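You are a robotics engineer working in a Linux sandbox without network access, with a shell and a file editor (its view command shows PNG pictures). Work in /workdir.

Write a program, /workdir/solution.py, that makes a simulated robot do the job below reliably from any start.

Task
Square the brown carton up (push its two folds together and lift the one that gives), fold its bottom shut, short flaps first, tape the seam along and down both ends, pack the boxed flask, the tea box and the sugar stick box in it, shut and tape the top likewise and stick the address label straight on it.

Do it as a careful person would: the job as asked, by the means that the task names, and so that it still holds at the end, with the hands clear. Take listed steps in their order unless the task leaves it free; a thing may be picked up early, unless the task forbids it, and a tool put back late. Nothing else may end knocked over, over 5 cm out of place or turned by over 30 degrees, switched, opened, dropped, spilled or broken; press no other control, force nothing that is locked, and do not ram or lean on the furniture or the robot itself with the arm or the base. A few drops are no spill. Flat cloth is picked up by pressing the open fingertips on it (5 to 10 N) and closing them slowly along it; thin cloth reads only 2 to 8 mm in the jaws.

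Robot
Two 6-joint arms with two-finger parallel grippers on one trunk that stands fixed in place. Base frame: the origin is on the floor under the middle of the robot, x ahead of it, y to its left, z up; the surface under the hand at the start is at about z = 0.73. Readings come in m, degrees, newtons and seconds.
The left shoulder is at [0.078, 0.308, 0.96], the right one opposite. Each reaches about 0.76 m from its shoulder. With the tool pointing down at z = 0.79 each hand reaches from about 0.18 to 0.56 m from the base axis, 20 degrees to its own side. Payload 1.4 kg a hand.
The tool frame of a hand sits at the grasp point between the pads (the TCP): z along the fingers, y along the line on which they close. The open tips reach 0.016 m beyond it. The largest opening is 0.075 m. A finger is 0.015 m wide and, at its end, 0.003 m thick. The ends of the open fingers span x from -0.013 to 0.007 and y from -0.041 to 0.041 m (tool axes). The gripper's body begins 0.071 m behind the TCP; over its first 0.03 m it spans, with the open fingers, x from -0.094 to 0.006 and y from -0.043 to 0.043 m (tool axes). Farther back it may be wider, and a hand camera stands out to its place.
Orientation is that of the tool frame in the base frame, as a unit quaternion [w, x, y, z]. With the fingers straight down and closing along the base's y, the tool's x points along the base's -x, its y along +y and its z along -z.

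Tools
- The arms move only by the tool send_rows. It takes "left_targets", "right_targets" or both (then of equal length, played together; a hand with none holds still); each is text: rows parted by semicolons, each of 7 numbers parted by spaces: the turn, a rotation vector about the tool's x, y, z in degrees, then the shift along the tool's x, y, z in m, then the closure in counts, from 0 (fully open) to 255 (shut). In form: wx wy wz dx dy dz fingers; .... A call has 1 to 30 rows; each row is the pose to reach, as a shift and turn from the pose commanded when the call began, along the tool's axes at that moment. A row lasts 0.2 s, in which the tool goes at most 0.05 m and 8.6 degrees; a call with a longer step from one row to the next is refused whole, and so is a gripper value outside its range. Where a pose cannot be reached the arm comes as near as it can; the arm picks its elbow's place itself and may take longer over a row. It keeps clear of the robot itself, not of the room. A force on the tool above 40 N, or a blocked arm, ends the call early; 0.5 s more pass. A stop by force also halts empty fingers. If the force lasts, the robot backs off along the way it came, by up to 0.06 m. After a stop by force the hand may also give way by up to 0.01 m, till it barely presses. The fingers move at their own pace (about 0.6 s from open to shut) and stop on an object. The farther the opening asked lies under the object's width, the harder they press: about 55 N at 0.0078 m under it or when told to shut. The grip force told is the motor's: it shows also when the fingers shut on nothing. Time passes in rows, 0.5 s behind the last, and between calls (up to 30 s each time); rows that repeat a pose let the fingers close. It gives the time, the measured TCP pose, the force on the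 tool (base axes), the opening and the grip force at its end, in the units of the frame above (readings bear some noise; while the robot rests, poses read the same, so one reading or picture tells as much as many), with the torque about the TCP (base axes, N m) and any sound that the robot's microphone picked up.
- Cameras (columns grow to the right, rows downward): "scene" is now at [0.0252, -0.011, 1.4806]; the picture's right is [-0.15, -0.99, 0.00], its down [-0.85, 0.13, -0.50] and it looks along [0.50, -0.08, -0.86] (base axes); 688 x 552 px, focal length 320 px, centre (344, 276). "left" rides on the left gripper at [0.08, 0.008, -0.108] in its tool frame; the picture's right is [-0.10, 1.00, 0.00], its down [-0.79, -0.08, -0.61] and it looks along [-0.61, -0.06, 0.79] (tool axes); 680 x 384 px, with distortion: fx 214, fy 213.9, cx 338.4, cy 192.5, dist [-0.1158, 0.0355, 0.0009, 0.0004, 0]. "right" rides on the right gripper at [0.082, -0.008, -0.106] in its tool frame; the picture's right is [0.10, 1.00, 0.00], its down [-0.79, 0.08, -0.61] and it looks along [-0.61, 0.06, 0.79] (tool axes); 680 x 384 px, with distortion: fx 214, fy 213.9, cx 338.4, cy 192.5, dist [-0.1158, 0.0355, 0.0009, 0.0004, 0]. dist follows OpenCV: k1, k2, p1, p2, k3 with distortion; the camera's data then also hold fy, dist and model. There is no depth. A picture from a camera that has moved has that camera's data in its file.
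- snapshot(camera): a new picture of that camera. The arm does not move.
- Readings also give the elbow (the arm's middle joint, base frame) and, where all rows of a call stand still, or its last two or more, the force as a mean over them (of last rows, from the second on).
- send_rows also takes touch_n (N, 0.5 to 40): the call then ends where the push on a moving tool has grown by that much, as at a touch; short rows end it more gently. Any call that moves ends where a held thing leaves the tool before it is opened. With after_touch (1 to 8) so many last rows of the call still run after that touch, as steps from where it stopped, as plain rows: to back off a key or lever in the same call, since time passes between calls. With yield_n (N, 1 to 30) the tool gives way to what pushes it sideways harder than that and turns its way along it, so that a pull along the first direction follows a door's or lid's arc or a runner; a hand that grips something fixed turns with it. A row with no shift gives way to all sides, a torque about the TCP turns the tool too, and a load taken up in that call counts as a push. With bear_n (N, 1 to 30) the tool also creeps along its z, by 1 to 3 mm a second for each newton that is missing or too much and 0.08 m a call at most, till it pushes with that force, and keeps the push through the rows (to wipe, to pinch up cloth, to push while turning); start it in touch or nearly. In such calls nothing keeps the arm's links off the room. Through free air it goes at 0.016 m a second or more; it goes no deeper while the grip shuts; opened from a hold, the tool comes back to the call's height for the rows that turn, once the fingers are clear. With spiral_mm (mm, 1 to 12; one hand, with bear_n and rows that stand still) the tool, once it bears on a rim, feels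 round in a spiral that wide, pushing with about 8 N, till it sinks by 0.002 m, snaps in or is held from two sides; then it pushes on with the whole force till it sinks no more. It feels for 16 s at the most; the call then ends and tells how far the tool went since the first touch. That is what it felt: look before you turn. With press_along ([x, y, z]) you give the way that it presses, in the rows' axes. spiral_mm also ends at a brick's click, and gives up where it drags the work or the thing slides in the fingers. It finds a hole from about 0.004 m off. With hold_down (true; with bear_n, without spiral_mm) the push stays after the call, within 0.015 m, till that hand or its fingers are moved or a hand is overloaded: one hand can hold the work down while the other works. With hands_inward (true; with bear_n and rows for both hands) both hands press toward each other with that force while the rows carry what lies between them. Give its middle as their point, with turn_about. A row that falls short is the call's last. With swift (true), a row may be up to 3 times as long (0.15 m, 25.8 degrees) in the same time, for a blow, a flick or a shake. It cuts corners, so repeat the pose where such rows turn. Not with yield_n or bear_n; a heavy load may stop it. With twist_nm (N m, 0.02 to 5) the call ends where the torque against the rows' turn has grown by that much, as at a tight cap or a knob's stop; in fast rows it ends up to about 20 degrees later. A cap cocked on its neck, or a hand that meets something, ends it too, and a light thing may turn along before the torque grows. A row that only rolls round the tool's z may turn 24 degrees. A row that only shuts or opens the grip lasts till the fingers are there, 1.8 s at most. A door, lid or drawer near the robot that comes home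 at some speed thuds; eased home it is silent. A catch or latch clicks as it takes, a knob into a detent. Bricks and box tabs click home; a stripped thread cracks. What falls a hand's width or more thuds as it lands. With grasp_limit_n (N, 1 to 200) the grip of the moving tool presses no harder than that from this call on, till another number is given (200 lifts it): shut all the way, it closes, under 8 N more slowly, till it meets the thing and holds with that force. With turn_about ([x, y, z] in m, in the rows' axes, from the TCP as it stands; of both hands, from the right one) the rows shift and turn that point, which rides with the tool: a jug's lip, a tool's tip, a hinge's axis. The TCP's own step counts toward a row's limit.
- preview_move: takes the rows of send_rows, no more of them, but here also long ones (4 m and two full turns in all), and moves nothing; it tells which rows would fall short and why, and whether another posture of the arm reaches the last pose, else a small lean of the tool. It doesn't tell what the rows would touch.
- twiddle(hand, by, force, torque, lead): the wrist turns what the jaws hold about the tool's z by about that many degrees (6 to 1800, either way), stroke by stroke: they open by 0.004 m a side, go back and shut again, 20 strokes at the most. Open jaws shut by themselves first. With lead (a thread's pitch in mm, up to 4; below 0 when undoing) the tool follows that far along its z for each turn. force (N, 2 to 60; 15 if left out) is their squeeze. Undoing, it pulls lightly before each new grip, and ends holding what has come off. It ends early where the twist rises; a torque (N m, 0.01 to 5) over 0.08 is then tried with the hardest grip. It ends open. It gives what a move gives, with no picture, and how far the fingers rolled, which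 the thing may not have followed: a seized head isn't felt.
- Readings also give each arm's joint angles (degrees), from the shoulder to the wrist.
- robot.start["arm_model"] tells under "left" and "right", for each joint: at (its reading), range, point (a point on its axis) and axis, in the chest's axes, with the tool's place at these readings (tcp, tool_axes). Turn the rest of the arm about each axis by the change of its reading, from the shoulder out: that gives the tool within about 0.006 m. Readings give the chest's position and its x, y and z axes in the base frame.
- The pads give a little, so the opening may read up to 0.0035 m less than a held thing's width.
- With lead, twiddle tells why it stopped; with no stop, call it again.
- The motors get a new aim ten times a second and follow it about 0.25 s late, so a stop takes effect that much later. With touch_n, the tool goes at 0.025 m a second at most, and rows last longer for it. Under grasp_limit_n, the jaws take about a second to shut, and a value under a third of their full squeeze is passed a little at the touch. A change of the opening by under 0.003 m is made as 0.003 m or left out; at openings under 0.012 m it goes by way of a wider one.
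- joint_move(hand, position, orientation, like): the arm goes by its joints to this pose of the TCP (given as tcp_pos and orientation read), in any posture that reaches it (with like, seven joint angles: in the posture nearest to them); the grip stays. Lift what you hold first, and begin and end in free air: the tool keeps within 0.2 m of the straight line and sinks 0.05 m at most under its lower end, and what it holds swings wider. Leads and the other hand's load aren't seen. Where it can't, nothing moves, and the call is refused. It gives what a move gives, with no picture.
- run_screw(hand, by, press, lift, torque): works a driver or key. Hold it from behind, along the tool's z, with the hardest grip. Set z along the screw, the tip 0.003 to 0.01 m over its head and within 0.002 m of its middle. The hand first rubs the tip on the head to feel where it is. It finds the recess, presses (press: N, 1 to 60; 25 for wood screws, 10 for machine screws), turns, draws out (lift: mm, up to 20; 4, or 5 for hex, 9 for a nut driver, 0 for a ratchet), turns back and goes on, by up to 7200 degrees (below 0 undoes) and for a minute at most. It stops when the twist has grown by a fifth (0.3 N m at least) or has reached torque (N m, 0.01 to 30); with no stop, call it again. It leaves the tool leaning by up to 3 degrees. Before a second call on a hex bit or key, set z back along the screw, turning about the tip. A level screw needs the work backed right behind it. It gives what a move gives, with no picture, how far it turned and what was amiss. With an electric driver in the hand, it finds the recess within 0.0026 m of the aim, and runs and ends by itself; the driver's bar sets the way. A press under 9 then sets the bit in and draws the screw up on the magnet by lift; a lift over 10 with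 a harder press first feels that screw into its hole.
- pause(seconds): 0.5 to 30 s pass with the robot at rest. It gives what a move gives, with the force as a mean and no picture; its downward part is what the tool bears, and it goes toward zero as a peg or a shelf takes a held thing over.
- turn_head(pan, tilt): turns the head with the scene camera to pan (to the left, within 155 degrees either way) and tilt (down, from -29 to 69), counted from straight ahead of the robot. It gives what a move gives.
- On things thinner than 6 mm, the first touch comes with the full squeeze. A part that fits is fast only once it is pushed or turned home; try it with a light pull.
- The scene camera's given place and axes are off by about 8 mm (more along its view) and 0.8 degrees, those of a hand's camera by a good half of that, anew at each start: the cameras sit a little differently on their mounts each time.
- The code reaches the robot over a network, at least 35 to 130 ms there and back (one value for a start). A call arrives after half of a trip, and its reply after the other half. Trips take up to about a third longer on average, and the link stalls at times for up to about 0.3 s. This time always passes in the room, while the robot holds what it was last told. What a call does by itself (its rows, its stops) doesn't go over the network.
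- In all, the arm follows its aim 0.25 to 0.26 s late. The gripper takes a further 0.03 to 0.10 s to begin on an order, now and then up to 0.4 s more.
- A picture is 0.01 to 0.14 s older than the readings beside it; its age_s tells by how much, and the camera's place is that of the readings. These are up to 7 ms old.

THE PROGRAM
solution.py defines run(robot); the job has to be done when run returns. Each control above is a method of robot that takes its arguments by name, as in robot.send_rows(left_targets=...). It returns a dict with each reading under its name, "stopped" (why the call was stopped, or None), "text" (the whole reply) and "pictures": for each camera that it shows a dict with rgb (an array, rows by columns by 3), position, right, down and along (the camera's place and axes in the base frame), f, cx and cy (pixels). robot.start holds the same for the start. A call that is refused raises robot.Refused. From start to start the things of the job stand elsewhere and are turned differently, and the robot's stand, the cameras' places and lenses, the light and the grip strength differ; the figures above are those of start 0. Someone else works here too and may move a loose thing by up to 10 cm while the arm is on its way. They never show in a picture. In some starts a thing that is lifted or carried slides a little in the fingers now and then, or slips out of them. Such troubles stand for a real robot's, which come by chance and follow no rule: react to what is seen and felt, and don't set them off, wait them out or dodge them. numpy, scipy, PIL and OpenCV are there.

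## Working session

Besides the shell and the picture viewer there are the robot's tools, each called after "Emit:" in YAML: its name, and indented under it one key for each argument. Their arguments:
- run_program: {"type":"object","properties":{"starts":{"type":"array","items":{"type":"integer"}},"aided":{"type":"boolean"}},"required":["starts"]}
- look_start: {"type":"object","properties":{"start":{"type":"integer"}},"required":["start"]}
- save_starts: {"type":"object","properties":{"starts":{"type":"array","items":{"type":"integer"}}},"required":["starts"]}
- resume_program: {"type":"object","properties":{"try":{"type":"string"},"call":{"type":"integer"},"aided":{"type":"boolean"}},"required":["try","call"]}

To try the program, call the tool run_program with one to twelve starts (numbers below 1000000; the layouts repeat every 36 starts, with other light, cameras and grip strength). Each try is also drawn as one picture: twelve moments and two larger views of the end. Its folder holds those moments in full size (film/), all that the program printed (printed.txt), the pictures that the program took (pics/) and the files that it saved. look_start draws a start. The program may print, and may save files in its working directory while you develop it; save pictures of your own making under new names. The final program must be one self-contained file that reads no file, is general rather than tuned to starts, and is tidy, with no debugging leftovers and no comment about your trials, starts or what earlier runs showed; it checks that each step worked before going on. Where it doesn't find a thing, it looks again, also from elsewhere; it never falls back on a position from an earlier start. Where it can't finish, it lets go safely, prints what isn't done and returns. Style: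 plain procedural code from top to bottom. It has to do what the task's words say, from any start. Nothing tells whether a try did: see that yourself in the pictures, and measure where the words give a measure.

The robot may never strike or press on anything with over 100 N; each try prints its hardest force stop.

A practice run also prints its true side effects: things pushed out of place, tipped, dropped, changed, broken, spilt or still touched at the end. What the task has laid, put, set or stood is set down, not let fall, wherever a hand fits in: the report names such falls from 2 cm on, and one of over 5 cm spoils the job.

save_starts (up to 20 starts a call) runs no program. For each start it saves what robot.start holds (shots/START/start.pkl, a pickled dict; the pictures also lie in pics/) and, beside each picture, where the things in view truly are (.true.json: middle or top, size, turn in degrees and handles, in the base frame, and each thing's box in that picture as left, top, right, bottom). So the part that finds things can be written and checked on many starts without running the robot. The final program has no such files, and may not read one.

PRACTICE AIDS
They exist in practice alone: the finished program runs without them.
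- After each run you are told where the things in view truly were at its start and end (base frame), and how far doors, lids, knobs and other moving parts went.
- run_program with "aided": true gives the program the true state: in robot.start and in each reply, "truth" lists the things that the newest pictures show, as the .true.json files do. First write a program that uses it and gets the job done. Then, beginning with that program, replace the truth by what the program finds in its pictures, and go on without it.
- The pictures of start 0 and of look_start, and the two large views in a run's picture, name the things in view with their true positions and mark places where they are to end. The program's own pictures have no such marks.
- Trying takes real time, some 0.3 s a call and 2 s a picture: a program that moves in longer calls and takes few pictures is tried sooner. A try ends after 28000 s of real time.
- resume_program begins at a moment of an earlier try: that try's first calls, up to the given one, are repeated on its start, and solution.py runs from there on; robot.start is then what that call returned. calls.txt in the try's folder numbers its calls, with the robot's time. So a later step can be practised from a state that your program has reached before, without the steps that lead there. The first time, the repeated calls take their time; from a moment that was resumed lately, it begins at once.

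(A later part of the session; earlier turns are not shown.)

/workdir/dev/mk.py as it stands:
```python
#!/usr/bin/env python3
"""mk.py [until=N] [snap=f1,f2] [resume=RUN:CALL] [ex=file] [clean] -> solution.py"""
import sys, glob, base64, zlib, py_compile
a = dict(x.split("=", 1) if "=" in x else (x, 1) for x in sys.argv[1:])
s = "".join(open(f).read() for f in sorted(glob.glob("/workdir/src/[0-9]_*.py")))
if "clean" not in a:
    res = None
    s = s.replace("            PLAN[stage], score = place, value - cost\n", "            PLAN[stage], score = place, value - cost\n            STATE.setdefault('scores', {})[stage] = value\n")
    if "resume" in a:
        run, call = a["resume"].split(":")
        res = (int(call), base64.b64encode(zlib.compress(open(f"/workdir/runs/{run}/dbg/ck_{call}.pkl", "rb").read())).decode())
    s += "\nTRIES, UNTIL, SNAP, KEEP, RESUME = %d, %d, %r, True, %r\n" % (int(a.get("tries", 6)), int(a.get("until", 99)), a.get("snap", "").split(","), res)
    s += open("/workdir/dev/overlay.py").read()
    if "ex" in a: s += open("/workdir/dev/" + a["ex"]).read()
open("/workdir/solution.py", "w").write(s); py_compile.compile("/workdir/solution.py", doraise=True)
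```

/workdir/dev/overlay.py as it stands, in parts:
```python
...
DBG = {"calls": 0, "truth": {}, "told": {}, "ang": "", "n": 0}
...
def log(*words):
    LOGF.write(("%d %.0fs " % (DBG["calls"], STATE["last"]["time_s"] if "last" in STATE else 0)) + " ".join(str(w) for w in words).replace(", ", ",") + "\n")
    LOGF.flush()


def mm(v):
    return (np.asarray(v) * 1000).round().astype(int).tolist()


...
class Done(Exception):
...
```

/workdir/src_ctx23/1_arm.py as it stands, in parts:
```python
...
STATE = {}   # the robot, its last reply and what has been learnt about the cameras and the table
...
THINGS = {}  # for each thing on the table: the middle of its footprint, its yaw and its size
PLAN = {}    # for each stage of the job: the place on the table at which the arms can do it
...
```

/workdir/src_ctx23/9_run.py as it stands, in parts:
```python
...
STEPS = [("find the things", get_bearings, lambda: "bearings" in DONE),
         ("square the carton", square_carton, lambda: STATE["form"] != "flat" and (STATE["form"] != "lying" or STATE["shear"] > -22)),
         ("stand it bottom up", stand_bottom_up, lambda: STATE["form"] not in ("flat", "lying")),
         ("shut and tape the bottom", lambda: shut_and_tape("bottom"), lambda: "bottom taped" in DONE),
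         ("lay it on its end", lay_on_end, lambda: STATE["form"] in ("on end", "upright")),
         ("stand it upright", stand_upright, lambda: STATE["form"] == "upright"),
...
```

```bash
cd /workdir && cat > dev/ex44.py <<'E'


# the head camera is blind to the tea while the carton stands upright; tight layouts stop after squaring
_find_either_way = find_either_way
def find_either_way(name, view, close_view):
    if name == "tea" and STATE["form"] == "upright":
        return 0
    return _find_either_way(name, view, close_view)

_find_by_hand = find_by_hand
def find_by_hand(name):
    r = _find_by_hand(name)
    t = DBG["truth"].get(name)
    log("  BYHAND", name, r, mm(THINGS[name][0][:2]) if name in THINGS else None, t and mm(t["centre"]))
    return r

_sq = STEPS[2]
def _stop():
    if PLAN["square"][0][0] < 0.39 and THINGS["feeder"][0][1] < 0.12:
        raise Done()
    _sq[1]()
STEPS[2] = (_sq[0], _stop, _sq[2])
E
python3 dev/mk.py tries=9 until=8 ex=ex44.py
```

```text
(no output)
```

Emit:
run_program:
  starts: [13,49,85,121,157,146,150]
  aided: true

```text
start 13: the program ran to its end; ended at 214 s after 115 calls; force stops 0; side effects: none; picture: runs/135_start13/film.png
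truly, at the start (base frame, m): brown carton middle [0.48, -0.224, 0.732], turned -93.0 degrees; boxed flask middle [0.266, 0.058, 0.757], turned 96.0 degrees; brown carton inside top [0.436, -0.222, 0.818], turned -93.0 degrees; tea box middle [0.403, 0.119, 0.751], turned 27.0 degrees; sugar stick box middle [0.395, -0.005, 0.747], turned -134.0 degrees; address label middle [0.513, 0.06, 0.805], turned -90.0 degrees; brown carton front bottom flap middle [0.387, -0.22, 0.732], turned to 0.0 degrees (shut 90.0, open 0.0); brown carton left bottom flap middle [0.392, -0.185, 0.739], turned to 0.0 degrees (shut 90.0, open 0.0); brown carton back bottom flap middle [0.379, -0.389, 0.742], turned to 0.0 degrees (shut 90.0, open 0.0); brown carton left wall middle [0.482, -0.189, 0.739], turned to 2.0 degrees (shut 90.0, open 0.0); brown carton back wall middle [0.473, -0.394, 0.742], turned to 178.0 degrees (shut 90.0, open 0.0); brown carton left top flap middle [0.572, -0.193, 0.739], turned to 0.0 degrees (shut 90.0, open 0.0); brown carton front top flap middle [0.574, -0.228, 0.732], turned to 0.0 degrees (shut 90.0, open 0.0); brown carton back top flap middle [0.566, -0.398, 0.742], turned to 0.0 degrees (shut 90.0, open 0.0); label feeder middle [0.539, 0.06, 0.767], turned -90.0 degrees
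truly, at the end (base frame, m): brown carton middle [0.366, -0.207, 0.732], turned -82.0 degrees; boxed flask middle [0.493, 0.243, 0.757], turned 158.0 degrees; tea box middle [0.349, 0.163, 0.751], turned 14.0 degrees; sugar stick box middle [0.325, 0.263, 0.747], turned -170.0 degrees; address label middle [0.513, 0.06, 0.805], turned -90.0 degrees; brown carton right bottom flap middle [0.298, -0.357, 0.816], turned to -0.0 degrees (shut 90.0, open 0.0); brown carton back bottom flap middle [0.279, -0.254, 0.902], turned to 0.0 degrees (shut 90.0, open 0.0); brown carton right wall middle [0.387, -0.344, 0.817], turned to 78.4 degrees (shut 90.0, open 0.0); red tape gun middle [0.442, -0.651, 0.759], turned 10.0 degrees; brown carton back wall middle [0.371, -0.24, 0.902], turned to 101.6 degrees (shut 90.0, open 0.0); brown carton right top flap middle [0.476, -0.331, 0.816], turned to -0.0 degrees (shut 90.0, open 0.0); brown carton back top flap middle [0.464, -0.227, 0.902], turned to -0.1 degrees (shut 90.0, open 0.0); brown carton front bottom flap middle [0.274, -0.221, 0.732], turned to 0.1 degrees (shut 90.0, open 0.0)
truly, parts that move: brown carton front bottom flap turns from 90 (shut) to 0 (open) degrees: 0 at the start, 0 to 0.1 on the way, 0.1 at the end; brown carton left bottom flap turns from 90 (shut) to 0 (open) degrees: 0 at the start, 0 to 0.3 on the way, 0.3 at the end; brown carton back bottom flap turns from 90 (shut) to 0 (open) degrees: 0 at the start, 0 to 0 on the way, 0 at the end; brown carton left wall turns from 90 (shut) to 0 (open) degrees: 2 at the start, 2 to 108.2 on the way, 78.4 at the end; brown carton back wall turns from 90 (shut) to 0 (open) degrees: 178 at the start, 71.8 to 178 on the way, 101.6 at the end; brown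 carton left top flap turns from 90 (shut) to 0 (open) degrees: 0 at the start, 0 to 1.3 on the way, 1.3 at the end; brown carton front top flap turns from 90 (shut) to 0 (open) degrees: 0 at the start, 0 to 0.1 on the way, 0.1 at the end; brown carton back top flap turns from 90 (shut) to 0 (open) degrees: 0 at the start, -0.1 to 0 on the way, -0.1 at the end

start 49: the program ran to its end; ended at 234 s after 123 calls; force stops 0; side effects: none; picture: runs/135_start49/film.png
truly, at the start (base frame, m): boxed flask middle [0.266, 0.058, 0.757], turned 96.0 degrees; brown carton inside top [0.436, -0.222, 0.818], turned -93.0 degrees; tea box middle [0.403, 0.119, 0.751], turned 27.0 degrees; sugar stick box middle [0.395, -0.005, 0.747], turned -134.0 degrees; address label middle [0.513, 0.06, 0.805], turned -90.0 degrees; brown carton left bottom flap middle [0.392, -0.185, 0.739], turned to 0.0 degrees (shut 90.0, open 0.0); brown carton front bottom flap middle [0.387, -0.22, 0.732], turned to 0.0 degrees (shut 90.0, open 0.0); brown carton left wall middle [0.482, -0.189, 0.739], turned to 2.0 degrees (shut 90.0, open 0.0); label feeder middle [0.539, 0.06, 0.767], turned -90.0 degrees; brown carton back bottom flap middle [0.379, -0.389, 0.742], turned to 0.0 degrees (shut 90.0, open 0.0); brown carton back wall middle [0.473, -0.394, 0.742], turned to 178.0 degrees (shut 90.0, open 0.0); brown carton left top flap middle [0.572, -0.193, 0.739], turned to 0.0 degrees (shut 90.0, open 0.0); brown carton front top flap middle [0.574, -0.228, 0.732], turned to 0.0 degrees (shut 90.0, open 0.0); brown carton back top flap middle [0.566, -0.398, 0.742], turned to 0.0 degrees (shut 90.0, open 0.0)
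truly, at the end (base frame, m): brown carton middle [0.344, -0.129, 0.732], turned -80.0 degrees; boxed flask middle [0.583, 0.226, 0.757], turned 108.0 degrees; brown carton inside top [0.3, -0.137, 0.818], turned -80.0 degrees; tea box middle [0.477, 0.202, 0.751], turned 13.0 degrees; sugar stick box middle [0.313, 0.281, 0.747], turned 104.0 degrees; address label middle [0.513, 0.06, 0.805], turned -90.0 degrees; brown carton right bottom flap middle [0.28, -0.282, 0.816], turned to -0.0 degrees (shut 90.0, open 0.0); red tape gun middle [0.442, -0.651, 0.759], turned 10.0 degrees; brown carton right wall middle [0.369, -0.266, 0.817], turned to 78.1 degrees (shut 90.0, open 0.0); brown carton back bottom flap middle [0.258, -0.18, 0.902], turned to 0.0 degrees (shut 90.0, open 0.0); brown carton back wall middle [0.351, -0.163, 0.902], turned to 101.9 degrees (shut 90.0, open 0.0); brown carton right top flap middle [0.457, -0.25, 0.816], turned to -0.0 degrees (shut 90.0, open 0.0)
truly, parts that move: brown carton left bottom flap turns from 90 (shut) to 0 (open) degrees: 0 at the start, 0 to 0.3 on the way, 0.3 at the end; brown carton front bottom flap turns from 90 (shut) to 0 (open) degrees: 0 at the start, 0 to 0 on the way, 0 at the end; brown carton left wall turns from 90 (shut) to 0 (open) degrees: 2 at the start, 2 to 104.3 on the way, 78.1 at the end; brown carton back bottom flap turns from 90 (shut) to 0 (open) degrees: 0 at the start, 0 to 0 on the way, 0 at the end; brown carton back wall turns from 90 (shut) to 0 (open) degrees: 178 at the start, 75.7 to 178 on the way, 101.9 at the end; brown carton left top flap turns from 90 (shut) to 0 (open) degrees: 0 at the start, 0 to 0 on the way, 0 at the end; brown carton front top flap turns from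 90 (shut) to 0 (open) degrees: 0 at the start, 0 to 0.1 on the way, 0.1 at the end; brown carton back top flap turns from 90 (shut) to 0 (open) degrees: 0 at the start, 0 to 0 on the way, 0 at the end

start 85: the program ran to its end; ended at 215 s after 115 calls; force stops 0; side effects: none; picture: runs/135_start85/film.png
truly, at the start (base frame, m): brown carton middle [0.48, -0.224, 0.732], turned -93.0 degrees; boxed flask middle [0.266, 0.058, 0.757], turned 96.0 degrees; brown carton inside top [0.436, -0.222, 0.818], turned -93.0 degrees; tea box middle [0.403, 0.119, 0.751], turned 27.0 degrees; sugar stick box middle [0.395, -0.005, 0.747], turned -134.0 degrees; address label middle [0.513, 0.06, 0.805], turned -90.0 degrees; brown carton left bottom flap middle [0.392, -0.185, 0.739], turned to 0.0 degrees (shut 90.0, open 0.0); brown carton front bottom flap middle [0.387, -0.22, 0.732], turned to 0.0 degrees (shut 90.0, open 0.0); brown carton left wall middle [0.482, -0.189, 0.739], turned to 2.0 degrees (shut 90.0, open 0.0); brown carton back bottom flap middle [0.379, -0.389, 0.742], turned to 0.0 degrees (shut 90.0, open 0.0); brown carton left top flap middle [0.572, -0.193, 0.739], turned to 0.0 degrees (shut 90.0, open 0.0); brown carton back wall middle [0.473, -0.394, 0.742], turned to 178.0 degrees (shut 90.0, open 0.0); label feeder middle [0.539, 0.06, 0.767], turned -90.0 degrees
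truly, at the end (base frame, m): brown carton middle [0.36, -0.198, 0.732], turned -81.0 degrees; boxed flask middle [0.496, 0.24, 0.757], turned 158.0 degrees; tea box middle [0.35, 0.159, 0.751], turned 14.0 degrees; sugar stick box middle [0.328, 0.262, 0.747], turned -170.0 degrees; address label middle [0.513, 0.06, 0.805], turned -90.0 degrees; brown carton right bottom flap middle [0.292, -0.349, 0.816], turned to -0.0 degrees (shut 90.0, open 0.0); brown carton back bottom flap middle [0.272, -0.246, 0.902], turned to 0.0 degrees (shut 90.0, open 0.0); brown carton right wall middle [0.381, -0.336, 0.817], turned to 78.2 degrees (shut 90.0, open 0.0); red tape gun middle [0.442, -0.651, 0.759], turned 10.0 degrees; brown carton back wall middle [0.365, -0.232, 0.902], turned to 101.8 degrees (shut 90.0, open 0.0); brown carton right top flap middle [0.47, -0.322, 0.816], turned to -0.0 degrees (shut 90.0, open 0.0); brown carton back top flap middle [0.458, -0.218, 0.902], turned to 0.0 degrees (shut 90.0, open 0.0)
truly, parts that move: brown carton left bottom flap turns from 90 (shut) to 0 (open) degrees: 0 at the start, 0 to 0.3 on the way, 0.3 at the end; brown carton front bottom flap turns from 90 (shut) to 0 (open) degrees: 0 at the start, 0 to 0 on the way, 0 at the end; brown carton left wall turns from 90 (shut) to 0 (open) degrees: 2 at the start, 2 to 102.9 on the way, 78.2 at the end; brown carton back bottom flap turns from 90 (shut) to 0 (open) degrees: 0 at the start, 0 to 0 on the way, 0 at the end; brown carton left top flap turns from 90 (shut) to 0 (open) degrees: 0 at the start, 0 to 1.3 on the way, 1.3 at the end; brown carton back wall turns from 90 (shut) to 0 (open) degrees: 178 at the start, 77.1 to 178 on the way, 101.8 at the end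; brown carton front top flap turns from 90 (shut) to 0 (open) degrees: 0 at the start, 0 to 0 on the way, 0 at the end; brown carton back top flap turns from 90 (shut) to 0 (open) degrees: 0 at the start, 0 to 0 on the way, 0 at the end

start 121: the program ran to its end; ended at 200 s after 114 calls; force stops 0; side effects: none; picture: runs/135_start121/film.png
truly, at the start (base frame, m): brown carton middle [0.48, -0.224, 0.732], turned -93.0 degrees; boxed flask middle [0.266, 0.058, 0.757], turned 96.0 degrees; brown carton inside top [0.436, -0.222, 0.818], turned -93.0 degrees; tea box middle [0.403, 0.119, 0.751], turned 27.0 degrees; sugar stick box middle [0.395, -0.005, 0.747], turned -134.0 degrees; address label middle [0.513, 0.06, 0.805], turned -90.0 degrees; brown carton left bottom flap middle [0.392, -0.185, 0.739], turned to 0.0 degrees (shut 90.0, open 0.0); brown carton front bottom flap middle [0.387, -0.22, 0.732], turned to 0.0 degrees (shut 90.0, open 0.0); brown carton left wall middle [0.482, -0.189, 0.739], turned to 2.0 degrees (shut 90.0, open 0.0); brown carton back bottom flap middle [0.379, -0.389, 0.742], turned to 0.0 degrees (shut 90.0, open 0.0); brown carton back wall middle [0.473, -0.394, 0.742], turned to 178.0 degrees (shut 90.0, open 0.0); brown carton left top flap middle [0.572, -0.193, 0.739], turned to 0.0 degrees (shut 90.0, open 0.0); brown carton front top flap middle [0.574, -0.228, 0.732], turned to 0.0 degrees (shut 90.0, open 0.0); brown carton back top flap middle [0.566, -0.398, 0.742], turned to 0.0 degrees (shut 90.0, open 0.0); label feeder middle [0.539, 0.06, 0.767], turned -90.0 degrees
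truly, at the end (base frame, m): brown carton middle [0.362, -0.168, 0.732], turned -74.0 degrees; boxed flask middle [0.493, 0.239, 0.757], turned 158.0 degrees; tea box middle [0.352, 0.161, 0.751], turned 15.0 degrees; sugar stick box middle [0.326, 0.261, 0.747], turned -170.0 degrees; address label middle [0.513, 0.06, 0.805], turned -90.0 degrees; brown carton right bottom flap middle [0.312, -0.325, 0.816], turned to -0.0 degrees (shut 90.0, open 0.0); brown carton back bottom flap middle [0.28, -0.225, 0.902], turned to 0.0 degrees (shut 90.0, open 0.0); red tape gun middle [0.442, -0.651, 0.759], turned 10.0 degrees; brown carton right wall middle [0.399, -0.301, 0.817], turned to 78.6 degrees (shut 90.0, open 0.0); brown carton back wall middle [0.371, -0.2, 0.902], turned to 101.4 degrees (shut 90.0, open 0.0); brown carton right top flap middle [0.485, -0.277, 0.816], turned to -0.0 degrees (shut 90.0, open 0.0)
truly, parts that move: brown carton left bottom flap turns from 90 (shut) to 0 (open) degrees: 0 at the start, 0 to 0.3 on the way, 0.3 at the end; brown carton front bottom flap turns from 90 (shut) to 0 (open) degrees: 0 at the start, 0 to 0 on the way, 0 at the end; brown carton left wall turns from 90 (shut) to 0 (open) degrees: 2 at the start, 2 to 107.4 on the way, 78.6 at the end; brown carton back bottom flap turns from 90 (shut) to 0 (open) degrees: 0 at the start, 0 to 0 on the way, 0 at the end; brown carton back wall turns from 90 (shut) to 0 (open) degrees: 178 at the start, 72.6 to 178 on the way, 101.4 at the end; brown carton left top flap turns from 90 (shut) to 0 (open) degrees: 0 at the start, 0 to 0 on the way, 0 at the end; brown carton front top flap turns from 90 (shut) to 0 (open) degrees: 0 at the start, 0 to 0 on the way,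 0 at the end; brown carton back top flap turns from 90 (shut) to 0 (open) degrees: 0 at the start, 0 to 0 on the way, 0 at the end

start 157: the program ran to its end; ended at 229 s after 133 calls; force stops 0; side effects: none; picture: runs/135_start157/film.png
truly, at the start (base frame, m): brown carton middle [0.48, -0.224, 0.732], turned -93.0 degrees; boxed flask middle [0.266, 0.058, 0.757], turned 96.0 degrees; brown carton inside top [0.436, -0.222, 0.818], turned -93.0 degrees; tea box middle [0.403, 0.119, 0.751], turned 27.0 degrees; sugar stick box middle [0.395, -0.005, 0.747], turned -134.0 degrees; address label middle [0.513, 0.06, 0.805], turned -90.0 degrees; brown carton front bottom flap middle [0.387, -0.22, 0.732], turned to 0.0 degrees (shut 90.0, open 0.0); brown carton left bottom flap middle [0.392, -0.185, 0.739], turned to 0.0 degrees (shut 90.0, open 0.0); brown carton back bottom flap middle [0.379, -0.389, 0.742], turned to 0.0 degrees (shut 90.0, open 0.0); brown carton left wall middle [0.482, -0.189, 0.739], turned to 2.0 degrees (shut 90.0, open 0.0); brown carton back wall middle [0.473, -0.394, 0.742], turned to 178.0 degrees (shut 90.0, open 0.0); brown carton left top flap middle [0.572, -0.193, 0.739], turned to 0.0 degrees (shut 90.0, open 0.0); brown carton front top flap middle [0.574, -0.228, 0.732], turned to 0.0 degrees (shut 90.0, open 0.0); brown carton back top flap middle [0.566, -0.398, 0.742], turned to 0.0 degrees (shut 90.0, open 0.0); label feeder middle [0.539, 0.06, 0.767], turned -90.0 degrees; red tape gun middle [0.442, -0.651, 0.759], turned 10.0 degrees
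truly, at the end (base frame, m): brown carton middle [0.338, -0.128, 0.732], turned -81.0 degrees; boxed flask middle [0.432, 0.206, 0.757], turned 138.0 degrees; tea box middle [0.551, 0.284, 0.751], turned -39.0 degrees; sugar stick box middle [0.313, 0.23, 0.747], turned 103.0 degrees; address label middle [0.513, 0.06, 0.805], turned -90.0 degrees; brown carton right bottom flap middle [0.27, -0.279, 0.816], turned to -0.0 degrees (shut 90.0, open 0.0); red tape gun middle [0.442, -0.651, 0.759], turned 10.0 degrees; brown carton right wall middle [0.359, -0.266, 0.817], turned to 78.1 degrees (shut 90.0, open 0.0); brown carton back bottom flap middle [0.25, -0.177, 0.902], turned to 0.0 degrees (shut 90.0, open 0.0); brown carton back wall middle [0.343, -0.162, 0.902], turned to 101.9 degrees (shut 90.0, open 0.0); brown carton right top flap middle [0.448, -0.252, 0.816], turned to -0.0 degrees (shut 90.0, open 0.0)
truly, parts that move: brown carton front bottom flap turns from 90 (shut) to 0 (open) degrees: 0 at the start, 0 to 0 on the way, 0 at the end; brown carton left bottom flap turns from 90 (shut) to 0 (open) degrees: 0 at the start, 0 to 0.3 on the way, 0.3 at the end; brown carton back bottom flap turns from 90 (shut) to 0 (open) degrees: 0 at the start, 0 to 0 on the way, 0 at the end; brown carton left wall turns from 90 (shut) to 0 (open) degrees: 2 at the start, 2 to 102.9 on the way, 78.1 at the end; brown carton back wall turns from 90 (shut) to 0 (open) degrees: 178 at the start, 77.1 to 178 on the way, 101.9 at the end; brown carton left top flap turns from 90 (shut) to 0 (open) degrees: 0 at the start, 0 to 0 on the way, 0 at the end; brown carton front top flap turns from 90 (shut) to 0 (open) degrees: 0 at the start, 0 to 0 on the way,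 0 at the end; brown carton back top flap turns from 90 (shut) to 0 (open) degrees: 0 at the start, 0 to 0 on the way, 0 at the end
Trying to square the carton: stopped in row 6 (left hand): the held thing left the tool; the commanded pose is now the measured one.

start 146: the program ran to its end; ended at 657 s after 358 calls; force stops 0; side effects: none; picture: runs/135_start146/film.png
truly, at the start (base frame, m): boxed flask middle [0.399, 0.099, 0.757], turned 90.0 degrees; brown carton inside top [0.493, -0.215, 0.818], turned -90.0 degrees; tea box middle [0.518, 0.171, 0.751], turned 33.0 degrees; sugar stick box middle [0.548, -0.028, 0.747], turned 0.0 degrees; address label middle [0.663, 0.06, 0.805], turned -90.0 degrees; brown carton front bottom flap middle [0.444, -0.215, 0.732], turned to 0.0 degrees (shut 90.0, open 0.0); brown carton left bottom flap middle [0.448, -0.18, 0.739], turned to 0.0 degrees (shut 90.0, open 0.0); brown carton back bottom flap middle [0.444, -0.385, 0.742], turned to 0.0 degrees (shut 90.0, open 0.0); brown carton left wall middle [0.538, -0.18, 0.739], turned to 2.0 degrees (shut 90.0, open 0.0); brown carton back wall middle [0.538, -0.385, 0.742], turned to 178.0 degrees (shut 90.0, open 0.0); brown carton left top flap middle [0.628, -0.18, 0.739], turned to 0.0 degrees (shut 90.0, open 0.0); brown carton front top flap middle [0.632, -0.215, 0.732], turned to 0.0 degrees (shut 90.0, open 0.0); brown carton back top flap middle [0.632, -0.385, 0.742], turned to 0.0 degrees (shut 90.0, open 0.0); label feeder middle [0.689, 0.06, 0.767], turned -90.0 degrees
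truly, at the end (base frame, m): brown carton middle [0.389, -0.025, 0.782], turned 142.0 degrees; boxed flask middle [0.492, 0.077, 0.764], turned 142.0 degrees; brown carton inside top [0.442, 0.043, 0.738], turned 142.0 degrees; tea box middle [0.44, 0.05, 0.758], turned -38.0 degrees; sugar stick box middle [0.449, -0.032, 0.755], turned -33.0 degrees; address label middle [0.663, 0.06, 0.805], turned -90.0 degrees; red tape gun middle [0.465, -0.463, 0.759], turned 65.0 degrees
truly, parts that move: brown carton front bottom flap turns from 90 (shut) to 0 (open) degrees: 0 at the start, -4.6 to 90.3 on the way, 90.1 at the end; brown carton left bottom flap turns from 90 (shut) to 0 (open) degrees: 0 at the start, -0.2 to 120.6 on the way, 89.9 at the end; brown carton back bottom flap turns from 90 (shut) to 0 (open) degrees: 0 at the start, -7.8 to 90.3 on the way, 90.1 at the end; brown carton left wall turns from 90 (shut) to 0 (open) degrees: 2 at the start, 2 to 104.2 on the way, 87.7 at the end; brown carton back wall turns from 90 (shut) to 0 (open) degrees: 178 at the start, 75.8 to 178 on the way, 92.3 at the end; brown carton left top flap turns from 90 (shut) to 0 (open) degrees: 0 at the start, -3.8 to 10.6 on the way, -1.4 at the end; brown carton front top flap turns from 90 (shut) to 0 (open) degrees: 0 at the start, -3.3 to 4.9 on the way, -1.4 at the end; brown carton back top flap turns from 90 (shut) to 0 (open) degrees: 0 at the start, -2.3 to 1.1 on the way, 0.2 at the end

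start 150: the program ran to its end; ended at 677 s after 365 calls; force stops 0; side effects: none; picture: runs/135_start150/film.png
truly, at the start (base frame, m): brown carton middle [0.516, -0.155, 0.732], turned -93.0 degrees; boxed flask middle [0.447, 0.199, 0.757], turned -94.0 degrees; brown carton inside top [0.472, -0.153, 0.818], turned -93.0 degrees; tea box middle [0.618, 0.25, 0.751], turned -66.0 degrees; sugar stick box middle [0.577, 0.067, 0.747], turned -2.0 degrees; address label middle [0.692, 0.1, 0.805], turned -84.0 degrees; brown carton left bottom flap middle [0.428, -0.116, 0.739], turned to 0.0 degrees (shut 90.0, open 0.0); brown carton front bottom flap middle [0.422, -0.15, 0.732], turned to 0.0 degrees (shut 90.0, open 0.0); brown carton left wall middle [0.518, -0.12, 0.739], turned to 2.0 degrees (shut 90.0, open 0.0); brown carton back bottom flap middle [0.414, -0.32, 0.742], turned to 0.0 degrees (shut 90.0, open 0.0); brown carton back wall middle [0.507, -0.325, 0.742], turned to 178.0 degrees (shut 90.0, open 0.0); brown carton left top flap middle [0.608, -0.125, 0.739], turned to 0.0 degrees (shut 90.0, open 0.0); brown carton back top flap middle [0.601, -0.33, 0.742], turned to 0.0 degrees (shut 90.0, open 0.0)
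truly, at the end (base frame, m): brown carton middle [0.353, -0.077, 0.782], turned 128.0 degrees; boxed flask middle [0.478, -0.003, 0.764], turned -52.0 degrees; brown carton inside top [0.421, -0.024, 0.738], turned 128.0 degrees; tea box middle [0.422, -0.017, 0.758], turned -52.0 degrees; sugar stick box middle [0.404, -0.088, 0.755], turned -56.0 degrees; address label middle [0.692, 0.1, 0.805], turned -84.0 degrees; red tape gun middle [0.452, -0.434, 0.759], turned 64.0 degrees
truly, parts that move: brown carton left bottom flap turns from 90 (shut) to 0 (open) degrees: 0 at the start, 0 to 120.1 on the way, 89.9 at the end; brown carton front bottom flap turns from 90 (shut) to 0 (open) degrees: 0 at the start, -4.8 to 90.3 on the way, 90.1 at the end; brown carton left wall turns from 90 (shut) to 0 (open) degrees: 2 at the start, 2 to 106.6 on the way, 87.7 at the end; brown carton back bottom flap turns from 90 (shut) to 0 (open) degrees: 0 at the start, -9.5 to 90.3 on the way, 90.1 at the end; brown carton back wall turns from 90 (shut) to 0 (open) degrees: 178 at the start, 73.4 to 178 on the way, 92.3 at the end; brown carton left top flap turns from 90 (shut) to 0 (open) degrees: 0 at the start, -6.3 to 12.3 on the way, -1.5 at the end; brown carton back top flap turns from 90 (shut) to 0 (open) degrees: 0 at the start, -1 to 2.3 on the way, 0.3 at the end; brown carton front top flap turns from 90 (shut) to 0 (open) degrees: 0 at the start, -3.5 to 4.9 on the way, -1.4 at the end
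```

```bash
cd /workdir; grep -H "BYHAND\|SHORT pop_open\|TROUBLE" runs/135_*/log.txt | cut -c1-200; for s in 13 49 85 121 157; do grep "pop_open:[0-9]*T |L" runs/135_start$s/log.txt | cut -c1-90; done
```

```text
runs/135_start146/log.txt:285 523s   BYHAND tea True [549,156] [551,159,751]
runs/135_start146/log.txt:317 577s   BYHAND tea True [549,155] [551,159,751]
runs/135_start146/log.txt:320 586s   BYHAND tea True [549,155] [551,159,751]
runs/135_start150/log.txt:264 507s   BYHAND tea True [622,251] [618,250,751]
runs/135_start150/log.txt:296 559s   BYHAND tea True [622,253] [618,250,751]
runs/135_start150/log.txt:299 568s   BYHAND tea True [622,251] [618,250,751]
runs/135_start150/log.txt:326 607s   BYHAND tea True [589,237] [586,234,751]
runs/135_start157/log.txt:121 198s SHORT pop_open:1430 left  row 5 (row 5: the arm would meet the robot's body; short by 0.005 m and 1.0 degrees)
runs/135_start49/log.txt:112 203s SHORT pop_open:1430 left  row 7 (row 7: the arm would meet the robot's body; short by 0.006 m and 1.0 degrees)
101 180s pop_open:1425T |L[330,-38,803] e[2,3,-1] r0 F[0,0,2] o0.0 |  
108 199s pop_open:1425T |L[312,25,806] e[3,-1,2] r1 F[0,0,-1] o0.6 |  
101 181s pop_open:1425T |L[328,-41,806] e[0,0,2] r0 F[-1,1,-2] o0.0 |  
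99 165s pop_open:1425T |L[327,-3,805] e[5,0,1] r0 F[0,1,-1] o0.0 |  
117 194s pop_open:1425T |L[309,21,805] e[2,0,1] r1 F[0,1,-1] o0.0 | flask=[432,206,757,138
```

```bash
cd /workdir && python3 dev/mk.py clean && python3 dev/unused.py; cp solution.py solution_run136.py.bak; grep -c "debug overlay" solution.py
```

```text
unused function run
undefined set()
0
```

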